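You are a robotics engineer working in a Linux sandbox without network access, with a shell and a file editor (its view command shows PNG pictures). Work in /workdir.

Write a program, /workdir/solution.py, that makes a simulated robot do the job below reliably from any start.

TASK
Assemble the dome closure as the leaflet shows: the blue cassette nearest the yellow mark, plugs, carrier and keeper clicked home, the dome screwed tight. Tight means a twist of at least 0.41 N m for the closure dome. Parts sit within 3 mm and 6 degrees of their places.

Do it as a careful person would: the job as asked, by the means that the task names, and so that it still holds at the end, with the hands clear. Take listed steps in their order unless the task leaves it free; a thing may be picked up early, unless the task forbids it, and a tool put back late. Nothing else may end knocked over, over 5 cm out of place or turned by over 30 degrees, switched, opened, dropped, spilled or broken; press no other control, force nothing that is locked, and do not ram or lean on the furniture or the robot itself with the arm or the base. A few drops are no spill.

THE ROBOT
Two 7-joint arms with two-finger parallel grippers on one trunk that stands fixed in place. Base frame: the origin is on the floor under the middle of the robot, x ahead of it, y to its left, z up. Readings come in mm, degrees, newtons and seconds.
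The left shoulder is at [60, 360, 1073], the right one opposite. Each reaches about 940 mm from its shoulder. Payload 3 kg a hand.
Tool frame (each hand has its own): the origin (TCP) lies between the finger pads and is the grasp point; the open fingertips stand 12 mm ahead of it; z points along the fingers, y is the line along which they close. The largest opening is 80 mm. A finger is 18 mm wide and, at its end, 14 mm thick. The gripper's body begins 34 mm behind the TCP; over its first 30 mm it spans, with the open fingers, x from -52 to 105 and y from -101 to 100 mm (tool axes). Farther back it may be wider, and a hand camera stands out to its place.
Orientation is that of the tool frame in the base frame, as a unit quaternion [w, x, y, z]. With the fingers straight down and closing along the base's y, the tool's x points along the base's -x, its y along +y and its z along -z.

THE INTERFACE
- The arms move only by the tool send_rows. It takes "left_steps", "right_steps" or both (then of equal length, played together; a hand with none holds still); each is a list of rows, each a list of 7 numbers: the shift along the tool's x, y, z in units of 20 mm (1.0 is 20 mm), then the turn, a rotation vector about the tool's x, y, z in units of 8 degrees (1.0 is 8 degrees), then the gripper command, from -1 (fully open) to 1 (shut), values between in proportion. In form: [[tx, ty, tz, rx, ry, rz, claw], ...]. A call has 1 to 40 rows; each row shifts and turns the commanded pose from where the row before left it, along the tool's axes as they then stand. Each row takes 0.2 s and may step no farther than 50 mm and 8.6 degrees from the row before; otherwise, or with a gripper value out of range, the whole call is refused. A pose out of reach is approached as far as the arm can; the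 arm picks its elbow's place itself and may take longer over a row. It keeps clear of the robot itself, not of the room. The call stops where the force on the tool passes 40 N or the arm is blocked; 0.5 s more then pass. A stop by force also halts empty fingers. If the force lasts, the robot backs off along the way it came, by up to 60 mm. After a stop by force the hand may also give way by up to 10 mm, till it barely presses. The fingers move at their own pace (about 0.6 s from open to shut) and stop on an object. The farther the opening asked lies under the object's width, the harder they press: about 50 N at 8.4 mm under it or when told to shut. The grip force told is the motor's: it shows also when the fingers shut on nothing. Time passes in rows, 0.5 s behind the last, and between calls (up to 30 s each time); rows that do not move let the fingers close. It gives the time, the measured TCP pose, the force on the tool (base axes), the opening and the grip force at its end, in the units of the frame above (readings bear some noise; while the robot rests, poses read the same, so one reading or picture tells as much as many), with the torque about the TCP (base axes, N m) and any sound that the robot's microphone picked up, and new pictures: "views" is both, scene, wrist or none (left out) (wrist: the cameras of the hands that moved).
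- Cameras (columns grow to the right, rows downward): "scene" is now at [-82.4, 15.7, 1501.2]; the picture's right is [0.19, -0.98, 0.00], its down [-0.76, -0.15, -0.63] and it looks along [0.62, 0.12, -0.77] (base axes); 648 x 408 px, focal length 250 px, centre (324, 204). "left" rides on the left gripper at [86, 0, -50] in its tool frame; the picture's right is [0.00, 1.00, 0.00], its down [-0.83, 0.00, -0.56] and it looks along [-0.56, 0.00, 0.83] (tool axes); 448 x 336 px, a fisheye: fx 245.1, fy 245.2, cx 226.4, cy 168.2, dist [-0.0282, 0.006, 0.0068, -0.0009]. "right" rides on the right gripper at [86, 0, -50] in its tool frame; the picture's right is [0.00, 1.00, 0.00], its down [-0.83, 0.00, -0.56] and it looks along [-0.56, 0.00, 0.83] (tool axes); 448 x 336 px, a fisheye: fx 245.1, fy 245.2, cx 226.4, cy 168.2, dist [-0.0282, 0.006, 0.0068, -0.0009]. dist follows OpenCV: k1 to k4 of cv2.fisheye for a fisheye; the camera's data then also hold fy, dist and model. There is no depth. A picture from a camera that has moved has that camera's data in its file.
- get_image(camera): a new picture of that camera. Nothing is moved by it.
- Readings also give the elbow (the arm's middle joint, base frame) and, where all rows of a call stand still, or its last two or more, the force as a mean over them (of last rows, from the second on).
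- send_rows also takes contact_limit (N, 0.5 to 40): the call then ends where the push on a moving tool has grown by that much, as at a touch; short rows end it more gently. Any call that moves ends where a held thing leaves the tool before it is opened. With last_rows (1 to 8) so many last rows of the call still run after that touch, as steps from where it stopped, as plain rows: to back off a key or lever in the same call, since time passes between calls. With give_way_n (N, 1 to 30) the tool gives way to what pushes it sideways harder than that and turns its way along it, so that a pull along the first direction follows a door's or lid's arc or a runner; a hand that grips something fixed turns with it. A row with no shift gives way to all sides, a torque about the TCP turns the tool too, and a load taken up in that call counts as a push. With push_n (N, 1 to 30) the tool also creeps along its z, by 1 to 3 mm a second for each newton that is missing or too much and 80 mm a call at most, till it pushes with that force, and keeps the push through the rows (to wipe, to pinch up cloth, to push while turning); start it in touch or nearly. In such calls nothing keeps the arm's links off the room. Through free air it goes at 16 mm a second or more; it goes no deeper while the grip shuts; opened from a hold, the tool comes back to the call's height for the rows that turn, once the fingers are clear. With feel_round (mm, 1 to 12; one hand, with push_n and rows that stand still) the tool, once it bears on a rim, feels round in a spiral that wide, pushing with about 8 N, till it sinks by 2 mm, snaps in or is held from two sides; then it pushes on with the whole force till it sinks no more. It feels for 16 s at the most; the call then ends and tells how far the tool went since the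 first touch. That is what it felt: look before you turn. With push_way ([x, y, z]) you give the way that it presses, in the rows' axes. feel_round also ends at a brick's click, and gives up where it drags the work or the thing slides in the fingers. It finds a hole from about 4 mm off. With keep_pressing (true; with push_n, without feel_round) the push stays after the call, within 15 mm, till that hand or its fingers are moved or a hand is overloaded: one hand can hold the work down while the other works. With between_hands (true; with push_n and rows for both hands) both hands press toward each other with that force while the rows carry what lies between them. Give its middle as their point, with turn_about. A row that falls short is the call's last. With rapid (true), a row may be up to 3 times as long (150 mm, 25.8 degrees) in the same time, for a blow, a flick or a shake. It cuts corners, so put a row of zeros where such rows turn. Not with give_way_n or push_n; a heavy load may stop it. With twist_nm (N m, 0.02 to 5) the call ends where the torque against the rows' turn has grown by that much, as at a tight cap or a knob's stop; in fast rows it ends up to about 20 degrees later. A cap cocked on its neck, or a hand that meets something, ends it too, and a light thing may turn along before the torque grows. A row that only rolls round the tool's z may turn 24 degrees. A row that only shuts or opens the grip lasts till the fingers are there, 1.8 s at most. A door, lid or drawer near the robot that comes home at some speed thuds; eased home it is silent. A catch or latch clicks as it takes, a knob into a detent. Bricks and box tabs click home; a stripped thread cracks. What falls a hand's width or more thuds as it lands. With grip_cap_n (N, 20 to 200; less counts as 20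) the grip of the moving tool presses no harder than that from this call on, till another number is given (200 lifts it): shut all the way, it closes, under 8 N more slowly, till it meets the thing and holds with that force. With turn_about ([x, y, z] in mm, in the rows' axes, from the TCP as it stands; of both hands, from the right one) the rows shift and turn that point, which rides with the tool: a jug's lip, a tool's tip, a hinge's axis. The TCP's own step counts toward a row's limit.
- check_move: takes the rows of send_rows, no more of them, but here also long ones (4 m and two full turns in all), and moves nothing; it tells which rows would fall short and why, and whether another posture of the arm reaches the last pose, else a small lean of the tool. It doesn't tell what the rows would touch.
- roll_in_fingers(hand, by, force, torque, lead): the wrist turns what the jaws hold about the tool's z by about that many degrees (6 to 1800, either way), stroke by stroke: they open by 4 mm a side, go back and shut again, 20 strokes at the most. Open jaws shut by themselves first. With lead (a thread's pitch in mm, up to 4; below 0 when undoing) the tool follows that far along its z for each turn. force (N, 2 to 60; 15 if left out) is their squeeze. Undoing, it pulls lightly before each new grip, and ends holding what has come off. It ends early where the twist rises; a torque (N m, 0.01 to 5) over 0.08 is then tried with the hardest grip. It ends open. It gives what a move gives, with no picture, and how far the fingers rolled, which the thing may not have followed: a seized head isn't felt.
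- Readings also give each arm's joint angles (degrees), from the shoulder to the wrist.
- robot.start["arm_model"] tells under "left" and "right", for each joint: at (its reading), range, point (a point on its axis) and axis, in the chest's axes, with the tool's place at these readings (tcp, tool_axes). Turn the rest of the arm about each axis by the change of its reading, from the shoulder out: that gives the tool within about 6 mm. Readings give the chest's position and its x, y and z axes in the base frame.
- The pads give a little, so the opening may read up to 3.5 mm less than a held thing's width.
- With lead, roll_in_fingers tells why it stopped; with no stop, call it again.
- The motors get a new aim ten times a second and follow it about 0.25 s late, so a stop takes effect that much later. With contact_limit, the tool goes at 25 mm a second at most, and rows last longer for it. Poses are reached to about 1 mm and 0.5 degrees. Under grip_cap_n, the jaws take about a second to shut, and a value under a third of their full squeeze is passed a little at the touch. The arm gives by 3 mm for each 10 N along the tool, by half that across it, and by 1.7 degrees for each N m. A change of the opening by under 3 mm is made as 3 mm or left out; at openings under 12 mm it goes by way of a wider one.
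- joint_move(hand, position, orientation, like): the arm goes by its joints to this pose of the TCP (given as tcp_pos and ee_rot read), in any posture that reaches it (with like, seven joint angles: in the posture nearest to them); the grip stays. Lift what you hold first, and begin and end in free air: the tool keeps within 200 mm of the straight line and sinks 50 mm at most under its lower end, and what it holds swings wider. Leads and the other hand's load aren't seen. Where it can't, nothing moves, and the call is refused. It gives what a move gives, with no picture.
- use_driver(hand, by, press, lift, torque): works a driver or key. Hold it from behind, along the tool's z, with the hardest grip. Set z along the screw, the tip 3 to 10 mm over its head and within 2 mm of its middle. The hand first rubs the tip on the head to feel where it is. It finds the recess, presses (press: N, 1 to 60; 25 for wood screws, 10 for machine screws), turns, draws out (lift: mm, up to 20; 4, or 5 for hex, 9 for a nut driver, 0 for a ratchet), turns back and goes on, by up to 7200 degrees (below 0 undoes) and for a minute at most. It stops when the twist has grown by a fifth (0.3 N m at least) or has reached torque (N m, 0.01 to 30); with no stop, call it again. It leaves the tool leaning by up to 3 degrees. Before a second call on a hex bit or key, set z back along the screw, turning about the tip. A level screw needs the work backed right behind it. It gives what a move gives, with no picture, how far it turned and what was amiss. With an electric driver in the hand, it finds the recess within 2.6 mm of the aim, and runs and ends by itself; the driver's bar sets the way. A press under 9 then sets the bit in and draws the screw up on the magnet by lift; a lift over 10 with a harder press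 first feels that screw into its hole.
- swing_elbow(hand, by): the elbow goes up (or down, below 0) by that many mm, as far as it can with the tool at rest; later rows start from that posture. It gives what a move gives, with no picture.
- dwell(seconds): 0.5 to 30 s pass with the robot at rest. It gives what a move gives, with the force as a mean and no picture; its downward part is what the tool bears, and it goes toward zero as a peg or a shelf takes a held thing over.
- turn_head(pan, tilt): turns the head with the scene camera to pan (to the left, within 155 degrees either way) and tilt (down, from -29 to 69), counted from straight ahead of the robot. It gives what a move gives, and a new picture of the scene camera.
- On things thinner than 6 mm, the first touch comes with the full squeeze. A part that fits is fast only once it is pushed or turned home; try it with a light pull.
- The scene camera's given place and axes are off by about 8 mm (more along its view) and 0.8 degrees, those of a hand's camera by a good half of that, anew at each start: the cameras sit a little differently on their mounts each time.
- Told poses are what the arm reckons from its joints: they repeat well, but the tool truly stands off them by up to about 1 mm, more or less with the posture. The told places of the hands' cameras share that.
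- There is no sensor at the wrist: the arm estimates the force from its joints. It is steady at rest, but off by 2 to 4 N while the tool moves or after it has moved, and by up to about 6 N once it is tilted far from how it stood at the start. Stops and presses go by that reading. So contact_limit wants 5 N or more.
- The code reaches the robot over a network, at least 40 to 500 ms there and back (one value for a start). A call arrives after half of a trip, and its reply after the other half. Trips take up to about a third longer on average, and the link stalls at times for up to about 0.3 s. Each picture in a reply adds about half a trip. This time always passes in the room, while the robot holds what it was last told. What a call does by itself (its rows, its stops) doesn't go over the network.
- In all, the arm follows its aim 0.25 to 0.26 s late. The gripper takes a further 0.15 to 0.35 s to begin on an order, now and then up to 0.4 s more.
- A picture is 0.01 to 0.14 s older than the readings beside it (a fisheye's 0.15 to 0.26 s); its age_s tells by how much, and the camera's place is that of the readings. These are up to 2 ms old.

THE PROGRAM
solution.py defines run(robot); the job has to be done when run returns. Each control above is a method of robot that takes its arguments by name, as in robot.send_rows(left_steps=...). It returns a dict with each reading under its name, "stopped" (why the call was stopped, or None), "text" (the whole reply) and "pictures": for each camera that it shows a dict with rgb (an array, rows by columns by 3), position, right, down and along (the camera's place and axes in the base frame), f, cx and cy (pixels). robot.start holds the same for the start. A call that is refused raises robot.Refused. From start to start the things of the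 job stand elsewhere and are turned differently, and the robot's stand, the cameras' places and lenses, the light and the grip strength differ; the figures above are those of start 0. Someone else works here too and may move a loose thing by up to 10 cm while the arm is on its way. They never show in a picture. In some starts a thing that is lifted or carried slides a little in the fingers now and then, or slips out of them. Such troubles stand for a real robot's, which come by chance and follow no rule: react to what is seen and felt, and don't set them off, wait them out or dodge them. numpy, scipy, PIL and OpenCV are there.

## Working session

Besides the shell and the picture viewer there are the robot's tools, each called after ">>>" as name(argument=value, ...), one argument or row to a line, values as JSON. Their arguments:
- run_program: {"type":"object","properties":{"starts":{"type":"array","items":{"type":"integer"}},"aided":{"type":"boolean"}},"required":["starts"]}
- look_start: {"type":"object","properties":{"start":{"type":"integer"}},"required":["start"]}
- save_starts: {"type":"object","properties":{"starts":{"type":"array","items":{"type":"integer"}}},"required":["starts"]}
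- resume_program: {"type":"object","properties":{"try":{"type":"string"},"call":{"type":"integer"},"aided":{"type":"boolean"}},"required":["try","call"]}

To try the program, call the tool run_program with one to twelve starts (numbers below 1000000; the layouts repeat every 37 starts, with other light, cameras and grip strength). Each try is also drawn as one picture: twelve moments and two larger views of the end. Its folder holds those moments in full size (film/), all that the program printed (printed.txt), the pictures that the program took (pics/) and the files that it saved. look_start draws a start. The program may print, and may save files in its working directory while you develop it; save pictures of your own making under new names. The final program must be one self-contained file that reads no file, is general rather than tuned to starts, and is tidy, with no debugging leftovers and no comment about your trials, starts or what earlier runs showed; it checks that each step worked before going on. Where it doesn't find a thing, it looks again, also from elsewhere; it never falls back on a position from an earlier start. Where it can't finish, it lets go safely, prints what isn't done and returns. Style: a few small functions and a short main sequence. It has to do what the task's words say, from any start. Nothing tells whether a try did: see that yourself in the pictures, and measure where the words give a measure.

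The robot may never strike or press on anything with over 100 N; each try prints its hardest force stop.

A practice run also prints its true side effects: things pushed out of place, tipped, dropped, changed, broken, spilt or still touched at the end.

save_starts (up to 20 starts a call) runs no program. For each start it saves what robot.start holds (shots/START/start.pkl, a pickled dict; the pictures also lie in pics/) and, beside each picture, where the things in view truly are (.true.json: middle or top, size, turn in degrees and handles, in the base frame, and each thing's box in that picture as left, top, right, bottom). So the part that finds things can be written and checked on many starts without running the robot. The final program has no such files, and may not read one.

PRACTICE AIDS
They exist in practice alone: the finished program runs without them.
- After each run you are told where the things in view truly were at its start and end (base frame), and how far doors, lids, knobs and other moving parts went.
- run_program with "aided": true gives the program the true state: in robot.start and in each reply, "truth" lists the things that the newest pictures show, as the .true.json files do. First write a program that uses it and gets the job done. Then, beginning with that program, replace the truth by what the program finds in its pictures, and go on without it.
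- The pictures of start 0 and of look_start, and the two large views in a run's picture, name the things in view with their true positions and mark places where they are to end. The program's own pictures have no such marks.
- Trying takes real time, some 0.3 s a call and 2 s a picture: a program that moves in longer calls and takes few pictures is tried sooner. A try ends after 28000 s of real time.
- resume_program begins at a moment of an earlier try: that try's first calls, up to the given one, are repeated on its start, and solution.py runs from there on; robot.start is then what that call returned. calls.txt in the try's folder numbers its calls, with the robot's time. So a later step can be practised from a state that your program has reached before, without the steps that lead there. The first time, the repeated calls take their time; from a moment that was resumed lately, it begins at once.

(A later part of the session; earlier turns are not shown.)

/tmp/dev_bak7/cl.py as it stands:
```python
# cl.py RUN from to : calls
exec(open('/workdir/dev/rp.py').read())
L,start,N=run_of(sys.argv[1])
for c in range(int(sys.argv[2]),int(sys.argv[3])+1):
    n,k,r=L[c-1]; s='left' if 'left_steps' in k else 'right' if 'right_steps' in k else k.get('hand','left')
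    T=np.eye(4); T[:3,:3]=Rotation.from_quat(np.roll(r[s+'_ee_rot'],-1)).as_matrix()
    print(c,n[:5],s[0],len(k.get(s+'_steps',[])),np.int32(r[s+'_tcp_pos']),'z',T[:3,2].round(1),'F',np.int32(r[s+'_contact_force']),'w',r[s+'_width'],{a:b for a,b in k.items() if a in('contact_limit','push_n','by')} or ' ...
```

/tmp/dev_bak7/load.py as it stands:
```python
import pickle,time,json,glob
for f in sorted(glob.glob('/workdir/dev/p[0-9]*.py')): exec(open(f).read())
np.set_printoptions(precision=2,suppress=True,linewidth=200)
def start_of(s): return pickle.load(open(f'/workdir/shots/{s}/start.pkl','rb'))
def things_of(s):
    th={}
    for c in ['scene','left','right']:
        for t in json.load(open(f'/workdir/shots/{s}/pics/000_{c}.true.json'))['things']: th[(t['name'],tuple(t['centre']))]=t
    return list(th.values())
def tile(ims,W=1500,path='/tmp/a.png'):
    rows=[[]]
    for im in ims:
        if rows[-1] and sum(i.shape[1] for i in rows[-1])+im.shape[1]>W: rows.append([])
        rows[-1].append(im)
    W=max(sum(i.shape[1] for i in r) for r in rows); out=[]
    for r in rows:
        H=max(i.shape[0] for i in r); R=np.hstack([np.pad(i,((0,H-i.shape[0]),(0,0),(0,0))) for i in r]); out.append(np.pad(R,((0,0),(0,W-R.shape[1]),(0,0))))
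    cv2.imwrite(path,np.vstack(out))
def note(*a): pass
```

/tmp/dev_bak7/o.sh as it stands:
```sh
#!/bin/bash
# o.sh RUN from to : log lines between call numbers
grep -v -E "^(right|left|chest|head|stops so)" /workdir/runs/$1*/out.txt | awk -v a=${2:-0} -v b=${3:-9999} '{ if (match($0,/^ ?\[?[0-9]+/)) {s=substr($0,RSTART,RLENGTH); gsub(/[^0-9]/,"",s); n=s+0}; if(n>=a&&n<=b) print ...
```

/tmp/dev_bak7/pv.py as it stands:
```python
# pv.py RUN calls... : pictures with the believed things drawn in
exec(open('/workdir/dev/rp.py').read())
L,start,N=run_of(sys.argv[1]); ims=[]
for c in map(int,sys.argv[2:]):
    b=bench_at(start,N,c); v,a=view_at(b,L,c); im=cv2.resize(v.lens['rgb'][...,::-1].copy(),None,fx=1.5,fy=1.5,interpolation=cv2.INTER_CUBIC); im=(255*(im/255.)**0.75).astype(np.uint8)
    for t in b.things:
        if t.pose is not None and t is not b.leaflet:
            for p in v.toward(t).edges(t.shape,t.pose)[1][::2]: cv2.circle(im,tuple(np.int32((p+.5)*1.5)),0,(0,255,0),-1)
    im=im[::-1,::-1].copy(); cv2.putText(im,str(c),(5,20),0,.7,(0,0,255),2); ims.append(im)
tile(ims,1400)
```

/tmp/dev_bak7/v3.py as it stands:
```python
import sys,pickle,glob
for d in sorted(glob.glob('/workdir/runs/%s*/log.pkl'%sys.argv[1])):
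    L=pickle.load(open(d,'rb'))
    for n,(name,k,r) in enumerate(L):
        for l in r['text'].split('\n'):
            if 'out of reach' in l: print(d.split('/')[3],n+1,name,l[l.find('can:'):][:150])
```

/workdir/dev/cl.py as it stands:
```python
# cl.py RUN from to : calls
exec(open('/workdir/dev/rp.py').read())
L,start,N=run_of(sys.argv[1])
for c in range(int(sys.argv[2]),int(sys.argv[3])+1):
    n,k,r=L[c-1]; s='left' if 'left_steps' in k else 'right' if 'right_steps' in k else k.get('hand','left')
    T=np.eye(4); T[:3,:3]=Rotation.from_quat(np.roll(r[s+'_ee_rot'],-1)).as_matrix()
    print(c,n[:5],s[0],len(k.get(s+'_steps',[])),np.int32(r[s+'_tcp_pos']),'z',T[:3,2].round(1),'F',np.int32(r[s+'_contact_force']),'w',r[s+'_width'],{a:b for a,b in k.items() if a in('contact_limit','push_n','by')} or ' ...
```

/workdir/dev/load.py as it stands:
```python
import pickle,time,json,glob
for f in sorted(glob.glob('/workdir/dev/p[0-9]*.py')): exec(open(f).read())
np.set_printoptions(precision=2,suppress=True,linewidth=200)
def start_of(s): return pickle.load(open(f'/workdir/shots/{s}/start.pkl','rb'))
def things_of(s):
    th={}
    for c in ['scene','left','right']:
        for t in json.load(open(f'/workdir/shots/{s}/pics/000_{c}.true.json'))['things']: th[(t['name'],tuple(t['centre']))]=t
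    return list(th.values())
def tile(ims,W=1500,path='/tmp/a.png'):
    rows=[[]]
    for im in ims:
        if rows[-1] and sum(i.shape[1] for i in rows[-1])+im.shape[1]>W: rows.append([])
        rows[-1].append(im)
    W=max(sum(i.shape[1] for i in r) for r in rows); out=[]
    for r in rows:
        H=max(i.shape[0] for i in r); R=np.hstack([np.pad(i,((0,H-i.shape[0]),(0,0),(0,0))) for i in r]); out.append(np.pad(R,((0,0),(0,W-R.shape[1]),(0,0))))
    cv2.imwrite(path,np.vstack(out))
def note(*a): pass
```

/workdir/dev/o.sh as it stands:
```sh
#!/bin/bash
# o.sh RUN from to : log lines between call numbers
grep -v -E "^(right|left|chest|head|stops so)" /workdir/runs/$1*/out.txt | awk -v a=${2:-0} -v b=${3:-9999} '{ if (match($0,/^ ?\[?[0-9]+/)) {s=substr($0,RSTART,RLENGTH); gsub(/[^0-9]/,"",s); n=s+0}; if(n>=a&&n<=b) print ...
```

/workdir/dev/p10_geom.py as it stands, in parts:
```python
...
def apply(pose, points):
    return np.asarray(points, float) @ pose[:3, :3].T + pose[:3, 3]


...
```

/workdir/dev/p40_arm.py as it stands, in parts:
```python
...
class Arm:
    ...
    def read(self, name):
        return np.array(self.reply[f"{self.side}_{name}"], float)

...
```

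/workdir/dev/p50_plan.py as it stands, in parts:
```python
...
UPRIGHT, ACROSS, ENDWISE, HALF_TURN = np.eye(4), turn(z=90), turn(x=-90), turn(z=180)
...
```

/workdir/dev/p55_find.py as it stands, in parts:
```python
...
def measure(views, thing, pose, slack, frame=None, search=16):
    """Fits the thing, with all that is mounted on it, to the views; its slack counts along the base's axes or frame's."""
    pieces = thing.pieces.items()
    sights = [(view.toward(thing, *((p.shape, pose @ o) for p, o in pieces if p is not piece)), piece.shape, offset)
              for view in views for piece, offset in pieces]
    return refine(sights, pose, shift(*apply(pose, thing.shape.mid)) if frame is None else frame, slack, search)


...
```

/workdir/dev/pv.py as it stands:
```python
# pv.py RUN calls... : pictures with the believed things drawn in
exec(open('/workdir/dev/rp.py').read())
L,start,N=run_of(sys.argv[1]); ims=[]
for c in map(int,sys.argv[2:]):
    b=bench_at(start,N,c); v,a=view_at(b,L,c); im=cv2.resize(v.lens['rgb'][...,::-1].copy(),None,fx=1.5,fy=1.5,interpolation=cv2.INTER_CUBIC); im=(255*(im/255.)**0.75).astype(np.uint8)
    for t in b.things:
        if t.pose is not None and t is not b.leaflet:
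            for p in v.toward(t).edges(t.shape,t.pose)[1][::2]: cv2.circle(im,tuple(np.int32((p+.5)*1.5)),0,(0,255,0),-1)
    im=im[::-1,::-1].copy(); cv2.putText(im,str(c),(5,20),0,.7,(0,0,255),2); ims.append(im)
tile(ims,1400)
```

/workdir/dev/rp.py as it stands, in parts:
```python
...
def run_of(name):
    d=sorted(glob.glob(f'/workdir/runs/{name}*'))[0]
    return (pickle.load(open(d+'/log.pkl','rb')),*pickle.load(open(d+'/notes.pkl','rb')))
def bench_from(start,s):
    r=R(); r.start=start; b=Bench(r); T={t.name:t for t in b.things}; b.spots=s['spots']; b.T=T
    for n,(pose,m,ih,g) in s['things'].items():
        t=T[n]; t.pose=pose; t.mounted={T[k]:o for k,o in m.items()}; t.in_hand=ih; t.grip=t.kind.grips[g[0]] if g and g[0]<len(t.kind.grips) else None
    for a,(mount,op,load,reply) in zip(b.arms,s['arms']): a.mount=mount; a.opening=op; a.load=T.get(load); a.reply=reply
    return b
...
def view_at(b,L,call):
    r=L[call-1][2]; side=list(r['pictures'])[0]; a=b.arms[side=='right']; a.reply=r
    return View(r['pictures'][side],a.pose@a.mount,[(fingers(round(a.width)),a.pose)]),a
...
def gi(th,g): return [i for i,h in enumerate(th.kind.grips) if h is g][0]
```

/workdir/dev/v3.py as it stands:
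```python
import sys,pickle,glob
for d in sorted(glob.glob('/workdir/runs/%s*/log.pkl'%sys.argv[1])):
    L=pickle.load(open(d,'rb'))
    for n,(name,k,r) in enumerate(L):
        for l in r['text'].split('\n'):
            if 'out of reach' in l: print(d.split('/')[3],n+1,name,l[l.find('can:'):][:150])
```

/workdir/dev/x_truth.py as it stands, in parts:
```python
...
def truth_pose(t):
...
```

```bash
cd /workdir/dev; export OMP_NUM_THREADS=1 OPENBLAS_NUM_THREADS=1; python3 v3.py 036 | cut -c1-150; ./o.sh 036_start56 0 999 150 | grep -E "PLAN|TROUBLE|CURVED|REFUSED|shove|SLIDE" | grep -v -E "\-?6[56][09]\.[0-9] 11[23]"; grep -c REFUSED ../runs/036*/out.txt | tr '\n' ' ' | sed 's/..\/runs\/036_start//g; s/\/out.txt//g'
```

```text
036_start56 510 send_rows can: row 6 (row 6: the arm would meet the other arm; short by 12.0 mm and 2.0 degrees)
036_start56 511 send_rows can: row 1 (row 1: the arm would meet the other arm; short by 12.0 mm and 2.0 degrees)
036_start56 543 send_rows can: row 7 (row 7: the arm would meet the other arm; short by 21.0 mm and 3.0 degrees)
036_start56 544 send_rows can: row 1 (row 1: the arm would meet the other arm; short by 11.0 mm and 2.0 degrees)
036_start56 581 send_rows can: row 1 (row 1: the arm would meet the other arm; short by 4.0 mm and 3.0 degrees)
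036_start56 582 send_rows can: row 1 (row 1: the arm would meet the other arm; short by 10.0 mm and 8.0 degrees)
036_start56 583 send_rows can: row 1 (row 1: the arm would meet the other arm; short by 10.0 mm and 8.0 degrees)
036_start56 584 send_rows can: row 1 (row 1: the arm would meet the other arm; short by 10.0 mm and 8.0 degrees)
036_start56 616 send_rows can: row 7 (row 7: the arm would meet the other arm; short by 22.0 mm and 2.0 degrees)
036_start56 617 send_rows can: row 1 (row 1: the arm would meet the other arm; short by 11.0 mm and 1.0 degrees)
036_start56 642 send_rows can: row 4 (row 4: the arm would meet the other arm; short by 10.0 mm and 4.0 degrees)
036_start56 643 send_rows can: row 1 (row 1: the arm would meet the other arm; short by 11.0 mm and 4.0 degrees)
036_start56 777 send_rows can: row 3 (row 3: the arm would meet the other arm; short by 4.0 mm and 0.0 degrees)
 67 PLAN ring right [0] 1.2 direct
 98 PLAN first plug right [5] 3.2 [417.6 -252.4 748. 100.8 41.8 -100.8]
 122 PLAN first plug left [0] 2.0 direct
[185] shove [567. -256.2 806.5] F[-3. 3. 7.] w14.3 the force on the tool passed i
[186] shove [567.1 -256.2 805.7] F[-10. 12. 34.] w14.3 
[217] TROUBLE [571.8 -261.8 847.9] F[-2. 0. -2.] w0.0 
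[249] shove [577. -263.6 818.3] F[-1. 2. 1.] w0.0 the force on the tool passed i
[250] shove [579.4 -262.6 818.1] F[-7. -1. 39.] w0.0 
[251] TROUBLE [576.3 -263. 840.2] F[-1. 0. -2.] w0.0 
[286] shove [578. -262.5 818.4] F[2. 1. 1.] w9.9 the force on the tool passed i
[287] shove [581.2 -261.8 818.4] F[-1. -1. 4.] w0.0 the force on the tool passed i
 301 REFUSED left [280.4 -167.7 967.6 140.7 111.2 5.7] [276.6 -305.1 940. 155.9 90. -0. ]
 305 PLAN second plug left [8] 2.8 [417.6 -252.4 748. 100.8 41.8 -100.8]
 306 REFUSED left [276.3 -305.5 941.3 155.7 89.9 -0.2] [280.7 -296.3 872.5 -114.4 -134.4 2.3]
 329 PLAN second plug left [0] 1.9 direct
 361 PLAN carrier left [0] 1.4 direct
 398 PLAN green cassette right [0] 0.6 direct
 440 PLAN orange cassette right [0] 0.8 direct
 471 PLAN blue cassette right [0] 0.8 direct
 509 REFUSED left [286.8 -219.8 967.4 -174.4 -38.4 -7.1] [284.3 -366.3 940. -180. 0. 0. ]
[511] TROUBLE [284.1 -354.6 941.4] F[-4. 1. 0.] w80.1 left hand out of reach, approached as far as the arm can: row 1 (row 1: the arm would meet the o
 542 REFUSED left [288.9 -228.6 966.7 -162.3 -76.5 -7.7] [287. -376.3 940. 173.9 46.6 -0. ]
[544] TROUBLE [287.4 -354.9 944.6] F[-3. 1. -1.] w80.1 left hand out of reach, approached as far as the arm can: row 1 (row 1: the arm would meet the 
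 575 REFUSED left [288.8 -211.5 967.4 -177.2 2. -6.6] [287. -356.3 940. -173.9 46.6 0. ]
 579 PLAN keeper left [0] 0.9 direct
 580 REFUSED left [287.1 -356.6 940.4 173.5 -46.5 -0.2] [292.5 -359.6 894.9 -171.4 -0.9 9. ]
 581 REFUSED left [288.5 -356.6 932. -174.7 39. 1.6] [297.9 -362.6 849.3 -159.8 -56.4 4.6]
 582 REFUSED left [288.4 -356.6 932.2 -174.6 39.2 1.4] [303.3 -365.6 803.7 138.4 115.1 0. ]
[584] TROUBLE [288.4 -356.6 932.2] F[-2. -1. 0.] w80.1 left hand out of reach, approached as far as the arm can: row 1 (row 1: the arm would meet the 
 615 REFUSED left [295. -233.7 966.2 140.8 111. 7.2] [293.4 -382.9 940. 155.9 90. -0. ]
[617] TROUBLE [292.7 -362. 945.6] F[-4. -0. -1.] w80.1 left hand out of reach, approached as far as the arm can: row 1 (row 1: the arm would meet the 
 641 REFUSED left [376.1 -346.5 940.6 155.8 90.1 0. ] [303.4 -385.6 940. 127.3 127.3 -0. ]
[643] TROUBLE [313.1 -380.2 939.4] F[-1. -0. 0.] w80.1 left hand out of reach, approached as far as the arm can: row 1 (row 1: the arm would meet the 
 674 REFUSED left [317.2 -227.6 966.9 39.6 172.2 5. ] [320.7 -375.6 940. 46.6 173.9 -0. ]
 678 PLAN keeper right [5] 1.1 direct
 720 PLAN dome right [3] 0.9 direct
[777] TROUBLE [523.4 -188. 759.7] F[-1. 1. 1.] w22.0 
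[777] TROUBLE [544.6 -270.1 964.2] F[0. -0. 0.] w62.0 right hand out of reach, approached as far as the arm can: row 3 (row 3: the arm would meet the 
 785 CURVED left [516.8 -161.8 802.9 93.7 120.4 -27.2] [300. 660. 1130. 0. 180. 0.]
 801 SLIDE right [544. -270. 740. 0. 0. -75.4] [370. -160. 740. -0. -0. -90.]
 821 SLIDE right [368.9 -160.4 740. 0. 0. -89.5] [370. -160. 740. -0. -0. -135.]
 840 SLIDE right [369.8 -161.8 740. 0. 0. -134.3] [370. -160. 740. -0. -0. -90.]
55:0 56:11 60:0 61:0 62:0 63:0 64:0 65:0 66:0 70:0 
```

```bash
cd /workdir/dev; export OMP_NUM_THREADS=1 OPENBLAS_NUM_THREADS=1; grep -B9 -A1 "keeper: the" ../runs/036_start61/out.txt | sed -E 's/ +/ /g' | cut -c1-130; n=$(grep -n "doesn't go in" ../runs/036_start65/out.txt | cut -d: -f1); head -$((n+8)) ../runs/036_start65/out.txt | tail -52 | sed -E 's/ +/ /g; s/the force on the tool changed/touch/' | cut -c1-130
```

```text
 349 blue cassette loose q0.83 n82 [-0.2 -0. -0.1 -0. -0.5 0.1] E[ 0. -0. 0.]
 349 base tracked q0.64 n872 [-0.1 0.1 -0. -0. 0. 0. ] E[ 0. -0. -0.]
[351] in (0, 0) [683.5 156. 867.9] F[-4. -1. 0.] w48.3 the force on the tool changed 
 351 off [ 0.7 0. 0.1 0.1 -0.4 0.1]
 354 blue cassette seated q0.89 n50 [-0.3 0.4 -1.3 1.1 0.5 -0.1] E[-0. -0. -1.]
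 360 keeper found q0.83 n146 [-0.5 1.3 -0. -0. 0. 0.9] E[ 0. 1. -0.]
 360 PLAN keeper left [3] 2.1 [570. 0. 740. 0. 0. 180.]
 367 keeper tracked q0.72 n186 [ 0.6 -0.7 -0. -0. -0. 0.2] E[ 1. 0. -0.]
 370 keeper tracked q0.67 n186 [ 0.3 -0.1 0.1 0. 0. -0.2] E[ 1. 0. -0.]
keeper: the keeper isn't held as it should be; trying again
[373] TROUBLE [775. 81. 798.8] F[-0. -0. -1.] w62.9 
 157 first plug held q0.80 n100 [ 0. -0. -0.1 -0. 0.3 0. ] E[-1. 0. 0.]
 157 first plug loose q0.78 n99 [ 0.7 -0. -0.5 -0. -0. 0. ] E[-1. 0. 1.]
 165 first plug held q0.78 n100 [-0. 0. 0. 0. -0.1 -0. ] E[-0. 1. 2.]
 165 first plug loose q0.78 n100 [-0.5 0. 0.3 0. 0.3 -0. ] E[-1. 2. 2.]
 165 base tracked q0.31 n482 [-0.1 1.2 0. 0. 0. 0.4] E[-0. 3. 0.]
 167 first plug held q0.82 n100 [ 0. 0. 0. -0. 0.3 0. ] E[-1. 1. 2.]
 167 first plug loose q0.83 n100 [-0.5 0. 0.3 -0. 1.1 0. ] E[-1. 2. 2.]
 167 base tracked q0.22 n383 [-0.1 1.4 0. 0. 0. -0.2] E[-0. 4. 0.]
[169] in (0, 0) [578.7 73. 814.2] F[ 0. 0. -0.] w14.8 touch 
 169 off [ 0.2 -0.2 8.5 -0.3 -0.3 -0.1]
[170] push12 [579.2 73.4 814.2] F[-2. -2. 11.] w14.8 
 172 first plug held q0.74 n100 [-0.1 0.1 -0. -0. -0.2 0. ] E[-1. 2. 2.]
 172 first plug loose q0.76 n101 [-1.2 0.1 0.5 -0. 1. 0. ] E[-1. 3. 2.]
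[174] in (1.5, 0) [577.8 72.9 814.6] F[0. 2. 0.] w14.8 touch 
 174 off [ 0.1 0.7 8.8 -0.1 0.1 0.1]
[175] push12 [577.9 73. 814.6] F[-1. -1. 12.] w14.8 
 177 first plug held q0.74 n101 [-0.1 0.1 -0.1 -0. -0.2 0. ] E[-1. 2. 2.]
 177 first plug loose q0.75 n101 [-1.2 0.1 0.5 -0. 1.1 0. ] E[-1. 3. 2.]
[179] in (-1.5, 0) [578.3 72.2 814. ] F[-1. 1. -1.] w14.8 touch 
 179 off [-0.6 0.5 8.3 0.1 -0.1 -0. ]
[180] push12 [578.4 72.3 814.1] F[-3. -2. 12.] w14.8 
 182 first plug held q0.72 n79 [-0.1 0.1 -0.1 -0.1 -0. 0. ] E[-0. 1. 2.]
 182 first plug loose q0.71 n82 [-0.8 0.1 0.2 -0. 0.9 0. ] E[-1. 2. 2.]
[184] in (0, 1.3) [577.4 72.4 813.7] F[-2. -2. 1.] w14.8 touch 
 184 off [-0.3 1.3 7.9 0.1 0.2 -0.1]
[185] push12 [577.3 70.9 811.7] F[-3. -5. 11.] w14.8 
 187 first plug held q0.57 n57 [-0.1 0.1 -0.2 -0.1 -0.1 0.1] E[-1. 2. 2.]
 187 first plug loose q0.77 n57 [-1.2 0.1 -0.1 -0.1 3. 0.1] E[-1. 2. 2.]
[189] in (0, -1.3) [579.6 74.2 814.2] F[-1. 0. -1.] w14.8 touch 
 189 off [ 1. -1.3 8.5 0. 0. -0. ]
[190] push12 [580.6 74.6 814.4] F[-4. -1. 12.] w14.8 
 192 first plug held q0.58 n101 [-0.1 0.1 -0.2 -0.1 -0.3 0. ] E[-1. 2. 2.]
 192 first plug loose q0.68 n100 [-1. 0.1 -0.3 -0.1 2.5 0. ] E[-1. 2. 2.]
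[194] in (3, 0) [576.7 74.8 813.9] F[ 0. -0. -1.] w14.8 touch 
 194 off [ 2.3 1.3 8.1 -0.3 0. -0.1]
[195] push12 [576.5 73.3 811.4] F[-4. -5. 11.] w14.8 
 197 first plug held q0.57 n59 [-0.2 0.1 -0.4 -0.1 -0.1 0.1] E[-0. 2. 2.]
 197 first plug loose q0.80 n59 [-1.5 0.1 -0.3 -0.1 4.1 0.1] E[-1. 2. 2.]
[199] in (-3, 0) [580.3 71.2 813.5] F[-0. 1. -1.] w14.8 touch 
 199 off [-1.4 -0.9 9. 0.1 0.1 0.1]
[200] push12 [580.9 71.7 813.3] F[-3. -2. 11.] w14.8 
 202 first plug held q0.62 n100 [-0. 0. 0. 0. -0. -0.] E[-2. 2. 2.]
 202 first plug loose q0.64 n101 [-0.5 0. 0.3 0. 0.1 -0. ] E[-2. 2. 2.]
first plug: the first plug doesn't go in; trying again
[202] TROUBLE [ 300.5 659.4 1129.5] F[-1. -1. -1.] w79.9 
[202] TROUBLE [580.9 71.7 813.3] F[-3. -1. 12.] w14.8 
 228 base found q0.59 n691 [-0.5 -4.1 -0. -0. 0. -1.9] E[ 0. -1. 0.]
 234 first plug found q0.81 n146 [ 2. -3.3 0. 0.2 0.1 -0. ] E[-0. -0. -0.]
 234 PLAN first plug left [0] 3.4 direct
 242 first plug tracked q0.73 n144 [-0.1 0. 0. -0.1 -0. 0. ] E[-0. -0. -0.]
 245 first plug tracked q0.73 n147 [-0.3 -0.1 0. 0.3 0.1 -0. ] E[-0. -0. -0.]
 248 first plug held q0.77 n100 [-0.1 0. -0. -0. -0.1 0. ] E[-0. -0. 0.]
```

```bash
cd /workdir/dev; export OMP_NUM_THREADS=1 OPENBLAS_NUM_THREADS=1; ./o.sh 036_start65 0 165 130 | grep -E "base|ring seat|PLAN"; python3 pv.py 036_start65 165 167; cp /tmp/a.png /tmp/b.png; python3 pv.py 036_start61 370 373; python3 -c "
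import cv2,numpy as np
cv2.imwrite('/tmp/a.png',np.vstack([cv2.imread('/tmp/b.png'),cv2.imread('/tmp/a.png')]))"; python3 cl.py 036_start61 369 373; python3 cl.py 036_start65 165 165 j
```

```text
 61 base found q0.62 n1623 [595.6 95.1 740. 0. -0. 134. ] E[-0. -1. -0.]
 70 PLAN ring right [0] 0.8 direct
 87 base tracked q0.39 n321 [0.6 1.6 0. 0. -0. -0.3] E[0. 1. 0.]
 89 base tracked q0.45 n317 [-0.4 1. 0.1 -0. -0. -0.3] E[-0. 2. 0.]
 93 ring seated q0.78 n190 [0.3 -1.5 0.2 0. -0.1 -0. ] E[0. 1. 0.]
 99 PLAN first plug left [8] 3.9 [637.6 -67.6 748. -100.8 41.8 100.8]
 134 PLAN first plug right [0] 2.2 direct
 165 base tracked q0.31 n482 [-0.1 1.2 0. 0. 0. 0.4] E[-0. 3. 0.]
369 send_ l 6 [775  81 753] z [ 0.  0. -1.] F [0 0 1] w 74.0 {'contact_limit': 12}   
370 send_ l 1 [775  81 753] z [ 0.  0. -1.] F [0 0 1] w 74.0    
371 send_ l 1 [775  81 753] z [ 0.  0. -1.] F [0 0 1] w 62.9    
372 send_ l 5 [774  81 798] z [ 0.  0. -1.] F [ 0  0 -1] w 62.9    
373 send_ l 1 [775  81 798] z [ 0.  0. -1.] F [ 0  0 -1] w 62.9    
165 send_ r 1 [578  70 830] z [-0.3  0.6 -0.7] F [0 0 0] w 14.8    [  24   43    7   96   52   53 -125]
```

View /tmp/a.png

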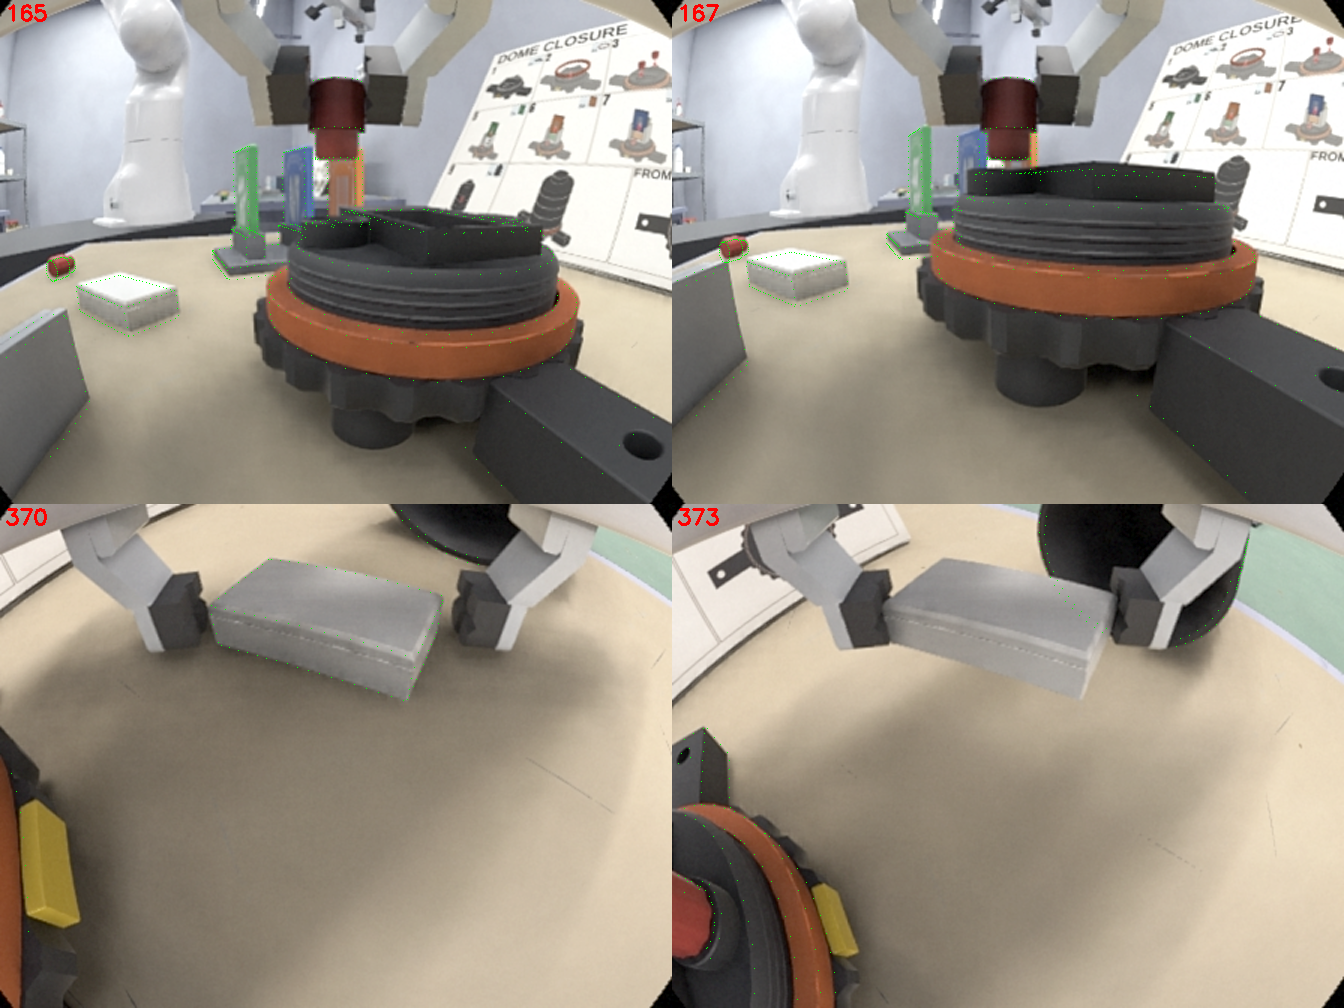

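```bash
cd /workdir/dev; export OMP_NUM_THREADS=1 OPENBLAS_NUM_THREADS=1; for f in ../runs/03[146]*/out.txt; do awk -v f=${f:8:11} '/PLAN/{p=$3$4} /\] in \(/{n++; if($0!~/in \(0, 0\)/) c[p]++} /\] shove/{s[p]++} END{for(k in c) printf "%s probes %s %d\n",f,k,c[k]; for(k in s) printf "%s shoves %s %d\n",f,k,s[k]}' $f; done; ./o.sh 036_start56 176 290 150 | grep -v loose; python3 - <<'E'
import pickle
L=pickle.load(open('/workdir/runs/036_start56/log.pkl','rb'))
for n in range(176,420):
    r=L[n-1][2]
    if r.get('pictures') or r.get('heard'):
        print(n,r.get('heard'),[(t['centre'],t['tilt']) for t in r.get('truth') or [] if 'plug' in t['name'] and t['centre'][2]>780 and t['centre'][0]>560])
E
```

```text
031_start38 probes domeright 6
031_start43 probes secondplug 1
031_start49 probes bluecassette 2
034_start40 shoves firstplug 1
034_start55 probes orangecassette 6
034_start56 probes secondplug 1
034_start57 probes bluecassette 2
036_start56 probes firstplug 5
036_start56 shoves firstplug 6
036_start60 probes orangecassette 2
036_start60 probes secondplug 2
036_start62 probes greencassette 1
036_start64 probes domeright 3
036_start65 probes firstplug 6
036_start66 probes bluecassette 5
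[176] in (0, -1.3) [562.4 -254. 812.2] F[-1. 0. 2.] w14.3 touch 
 176 off [-1.4 -1.2 7. -0.1 0.3 0. ]
[177] push12 [562.8 -253.9 812.1] F[-3. 2. 11.] w14.1 
 179 first plug held q0.74 n44 [-0. 0.1 -0. -0. 0.2 -0. ] E[0. -1. -0.]
[181] in (3, 0) [566.5 -256.5 807.3] F[-2. 3. 3.] w14.3 touch 
 181 off [2.9 1.1 2.1 0.2 0.3 -0.1]
[182] push12 [566.2 -256.5 806.2] F[-2. 4. 10.] w14.3 
[183] push22 [566.2 -256.5 806. ] F[-4. 7. 21.] w14.3 
[184] push30 [566.2 -256.4 805.9] F[-6. 10. 29.] w14.3 
[185] shove [567. -256.2 806.5] F[-3. 3. 7.] w14.3 the force on the tool passed i
[186] shove [567.1 -256.2 805.7] F[-10. 12. 34.] w14.3 
 196 first plug seated q0.72 n98 [1. 1.3 -1.2 -0.8 -0.4 0. ] E[-2. 1. -2.]
 212 base tracked q0.59 n585 [2.1 1.9 0. 0. 0. -0. ] E[-1. 1. -0.]
[216] push22 [573. -261.3 818.3] F[-6. -2. 19.] w0.0 heard: snap
first plug: the right arm falls short; trying again
[217] TROUBLE [300. 659.2 1130. ] F[-3. -1. -1.] w80.1 
[217] TROUBLE [571.8 -261.8 847.9] F[-2. 0. -2.] w0.0 
 233 base found q0.64 n662 [0.7 -1.4 0.2 0. 0. -0.1] E[0. 0. 0.]
 238 first plug seated q0.53 n108 [0.1 0.2 0.2 0.2 0.1 0. ] E[0. 0. 0.]
 243 base tracked q0.68 n613 [-0. -0.3 -0. 0. -0. -0. ] E[0. -0. -0.]
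[247] push22 [573.3 -263.5 818.2] F[-5. 1. 20.] w0.0 
[248] push30 [574.1 -263.9 818.2] F[-6. -0. 29.] w0.0 
[249] shove [577. -263.6 818.3] F[-1. 2. 1.] w0.0 the force on the tool passed i
[250] shove [579.4 -262.6 818.1] F[-7. -1. 39.] w0.0 
first plug: the right arm falls short; trying again
[251] TROUBLE [300. 659.2 1130. ] F[-3. -1. -1.] w80.1 
[251] TROUBLE [576.3 -263. 840.2] F[-1. 0. -2.] w0.0 
 267 base found q0.67 n663 [-0.3 1. -0. -0. 0. 0. ] E[-0. -0. -0.]
 275 first plug seated q0.67 n107 [0.4 -0.5 -0.6 0.2 -0.1 0. ] E[-0. 0. -1.]
 280 base tracked q0.66 n555 [0.5 -0.5 -0. 0. -0. -0. ] E[0. -1. -0.]
[284] push22 [573.9 -262.7 818.1] F[-6. 0. 19.] w0.0 
[285] push30 [574.9 -262.5 818. ] F[-8. -1. 29.] w0.0 
[286] shove [578. -262.5 818.4] F[2. 1. 1.] w9.9 the force on the tool passed i
[287] shove [581.2 -261.8 818.4] F[-1. -1. 4.] w0.0 the force on the tool passed i
179 None [([568.0, -261.0, 802.0], 10)]
196 None [([572.0, -263.0, 796.0], 0)]
212 None [([572.0, -263.0, 796.0], 0)]
216 snap [([573.0, -262.0, 795.0], 1)]
233 None [([572.0, -263.0, 795.0], 0)]
238 None [([572.0, -263.0, 795.0], 0)]
243 None [([572.0, -263.0, 795.0], 0)]
267 None [([572.0, -263.0, 795.0], 0)]
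275 None [([572.0, -263.0, 795.0], 0)]
280 None [([572.0, -263.0, 795.0], 0)]
305 None [([572.0, -263.0, 795.0], 0)]
311 None [([572.0, -263.0, 795.0], 0)]
314 None [([572.0, -263.0, 795.0], 0)]
317 None [([572.0, -263.0, 795.0], 0)]
329 None [([572.0, -263.0, 795.0], 0)]
334 None [([572.0, -263.0, 795.0], 0)]
337 None [([572.0, -263.0, 795.0], 0)]
340 None [([572.0, -263.0, 795.0], 0)]
347 None [([572.0, -263.0, 795.0], 0)]
349 None [([572.0, -263.0, 795.0], 0)]
353 snap [([572.0, -263.0, 795.0], 0)]
361 None [([572.0, -263.0, 795.0], 0)]
367 None [([572.0, -263.0, 795.0], 0)]
370 None [([572.0, -263.0, 795.0], 0)]
373 None [([572.0, -263.0, 795.0], 0)]
381 None [([572.0, -263.0, 795.0], 0)]
383 None [([572.0, -263.0, 795.0], 0)]
388 snap [([572.0, -263.0, 795.0], 0)]
398 None [([572.0, -263.0, 795.0], 0)]
415 None [([572.0, -263.0, 795.0], 0)]
418 None [([572.0, -263.0, 795.0], 0)]
```

```bash
cd /workdir/dev; export OMP_NUM_THREADS=1 OPENBLAS_NUM_THREADS=1; cat > v6.py <<'E'
exec(open('rp.py').read())
SL=[[3,3,.3,.2,.2,3],[3,3,1,.2,.2,3],[3,3,1.5,.4,.4,3]]
out=[]
for d in sorted(glob.glob(f'/workdir/runs/{sys.argv[1]}*')):
    L,start,N=run_of(d.split('/')[-1]); held=None; poses=None; lastn=-9
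    for rec,s in N:
        if isinstance(rec,tuple) and rec[1]=='held': held=(rec,s['n'])
        if isinstance(rec,tuple) and rec[:2]==('base','tracked') and held and held[1]==s['n'] and rec[4] and held[0][4]:
            b=bench_from(start,s); v,a=view_at(b,L,s['n']); th=b.T[held[0][0]]
            if s['n']-lastn>3: poses=[rec[3]]*len(SL); second=False
            else: second=True
            lastn=s['n']
            fits=[measure([v],b.base,p,sl) for p,sl in zip(poses,SL)]; poses=[f.pose for f in fits]
            if second:
                eh=th.middle-held[0][4][0]['centre']
                tb=truth_pose(rec[4][0])[1]; tb=tb if tb[:3,0]@poses[0][:3,0]>0 else tb@HALF_TURN
                seat=apply(th.seat,[0,0,th.kind.entry])
                E=[apply(p,seat)-apply(tb,seat)-eh for p in poses]
                out.append((d[-11:],s['n'],th.name.split()[-1],gi(th,th.grip),[np.hypot(*e[:2]) for e in E],[f.quality for f in fits],[e[2] for e in E]))
pickle.dump(out,open(f'/tmp/v6_{sys.argv[1]}.pkl','wb'))
E
(python3 v6.py 034 &  python3 v6.py 036; wait; python3 v6.py 031); python3 - <<'E'
import pickle,glob,numpy as np
O=sum((pickle.load(open(f,'rb')) for f in glob.glob('/tmp/v6_*.pkl')),[])
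for k in ('ring','plug','carrier','cassette','keeper'):
    e=np.array([o[4] for o in O if o[2]==k]); q=np.array([o[5] for o in O if o[2]==k]); z=np.array([o[6] for o in O if o[2]==k])
    print(k,len(e),'rms',np.sqrt((e**2).mean(0)).round(2),'max',e.max(0).round(1),'q',q.mean(0).round(2),'min',q.min(0).round(2),'z rms',np.sqrt((z**2).mean(0)).round(2))
for o in O:
    if max(o[4])>2.2: print(o[:4],np.round(o[4],1),np.round(o[5],2))
E
```

```text
ring 29 rms [0.96 0.95 0.95] max [1.9 1.8 1.8] q [0.59 0.61 0.61] min [0.45 0.47 0.46] z rms [0.37 0.4  0.42]
plug 62 rms [1.22 1.13 1.13] max [3.2 3.  3.1] q [0.53 0.58 0.59] min [0.22 0.35 0.35] z rms [0.5  0.36 0.37]
carrier 31 rms [5.85 5.94 5.94] max [32.2 32.8 32.8] q [0.56 0.58 0.58] min [0.23 0.43 0.44] z rms [0.94 0.99 1.01]
cassette 86 rms [0.73 0.72 0.72] max [1.5 1.6 1.6] q [0.64 0.65 0.65] min [0.5  0.49 0.5 ] z rms [0.63 0.6  0.6 ]
keeper 27 rms [1.02 1.02 1.02] max [2. 2. 2.] q [0.56 0.57 0.57] min [0.49 0.49 0.49] z rms [0.65 0.64 0.64]
('031_start43', 137, 'plug', 0) [3.2 3.  3. ] [0.48 0.57 0.6 ]
('031_start52', 172, 'carrier', 0) [32.2 32.8 32.8] [0.56 0.56 0.59]
('036_start56', 154, 'plug', 0) [2.7 2.4 2.4] [0.39 0.41 0.41]
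('036_start63', 223, 'plug', 0) [1.9 2.3 2.3] [0.32 0.35 0.35]
('036_start65', 167, 'plug', 0) [2.9 0.5 0.6] [0.22 0.67 0.68]
('036_start65', 296, 'plug', 0) [2.2 2.8 3.1] [0.64 0.63 0.61]
```

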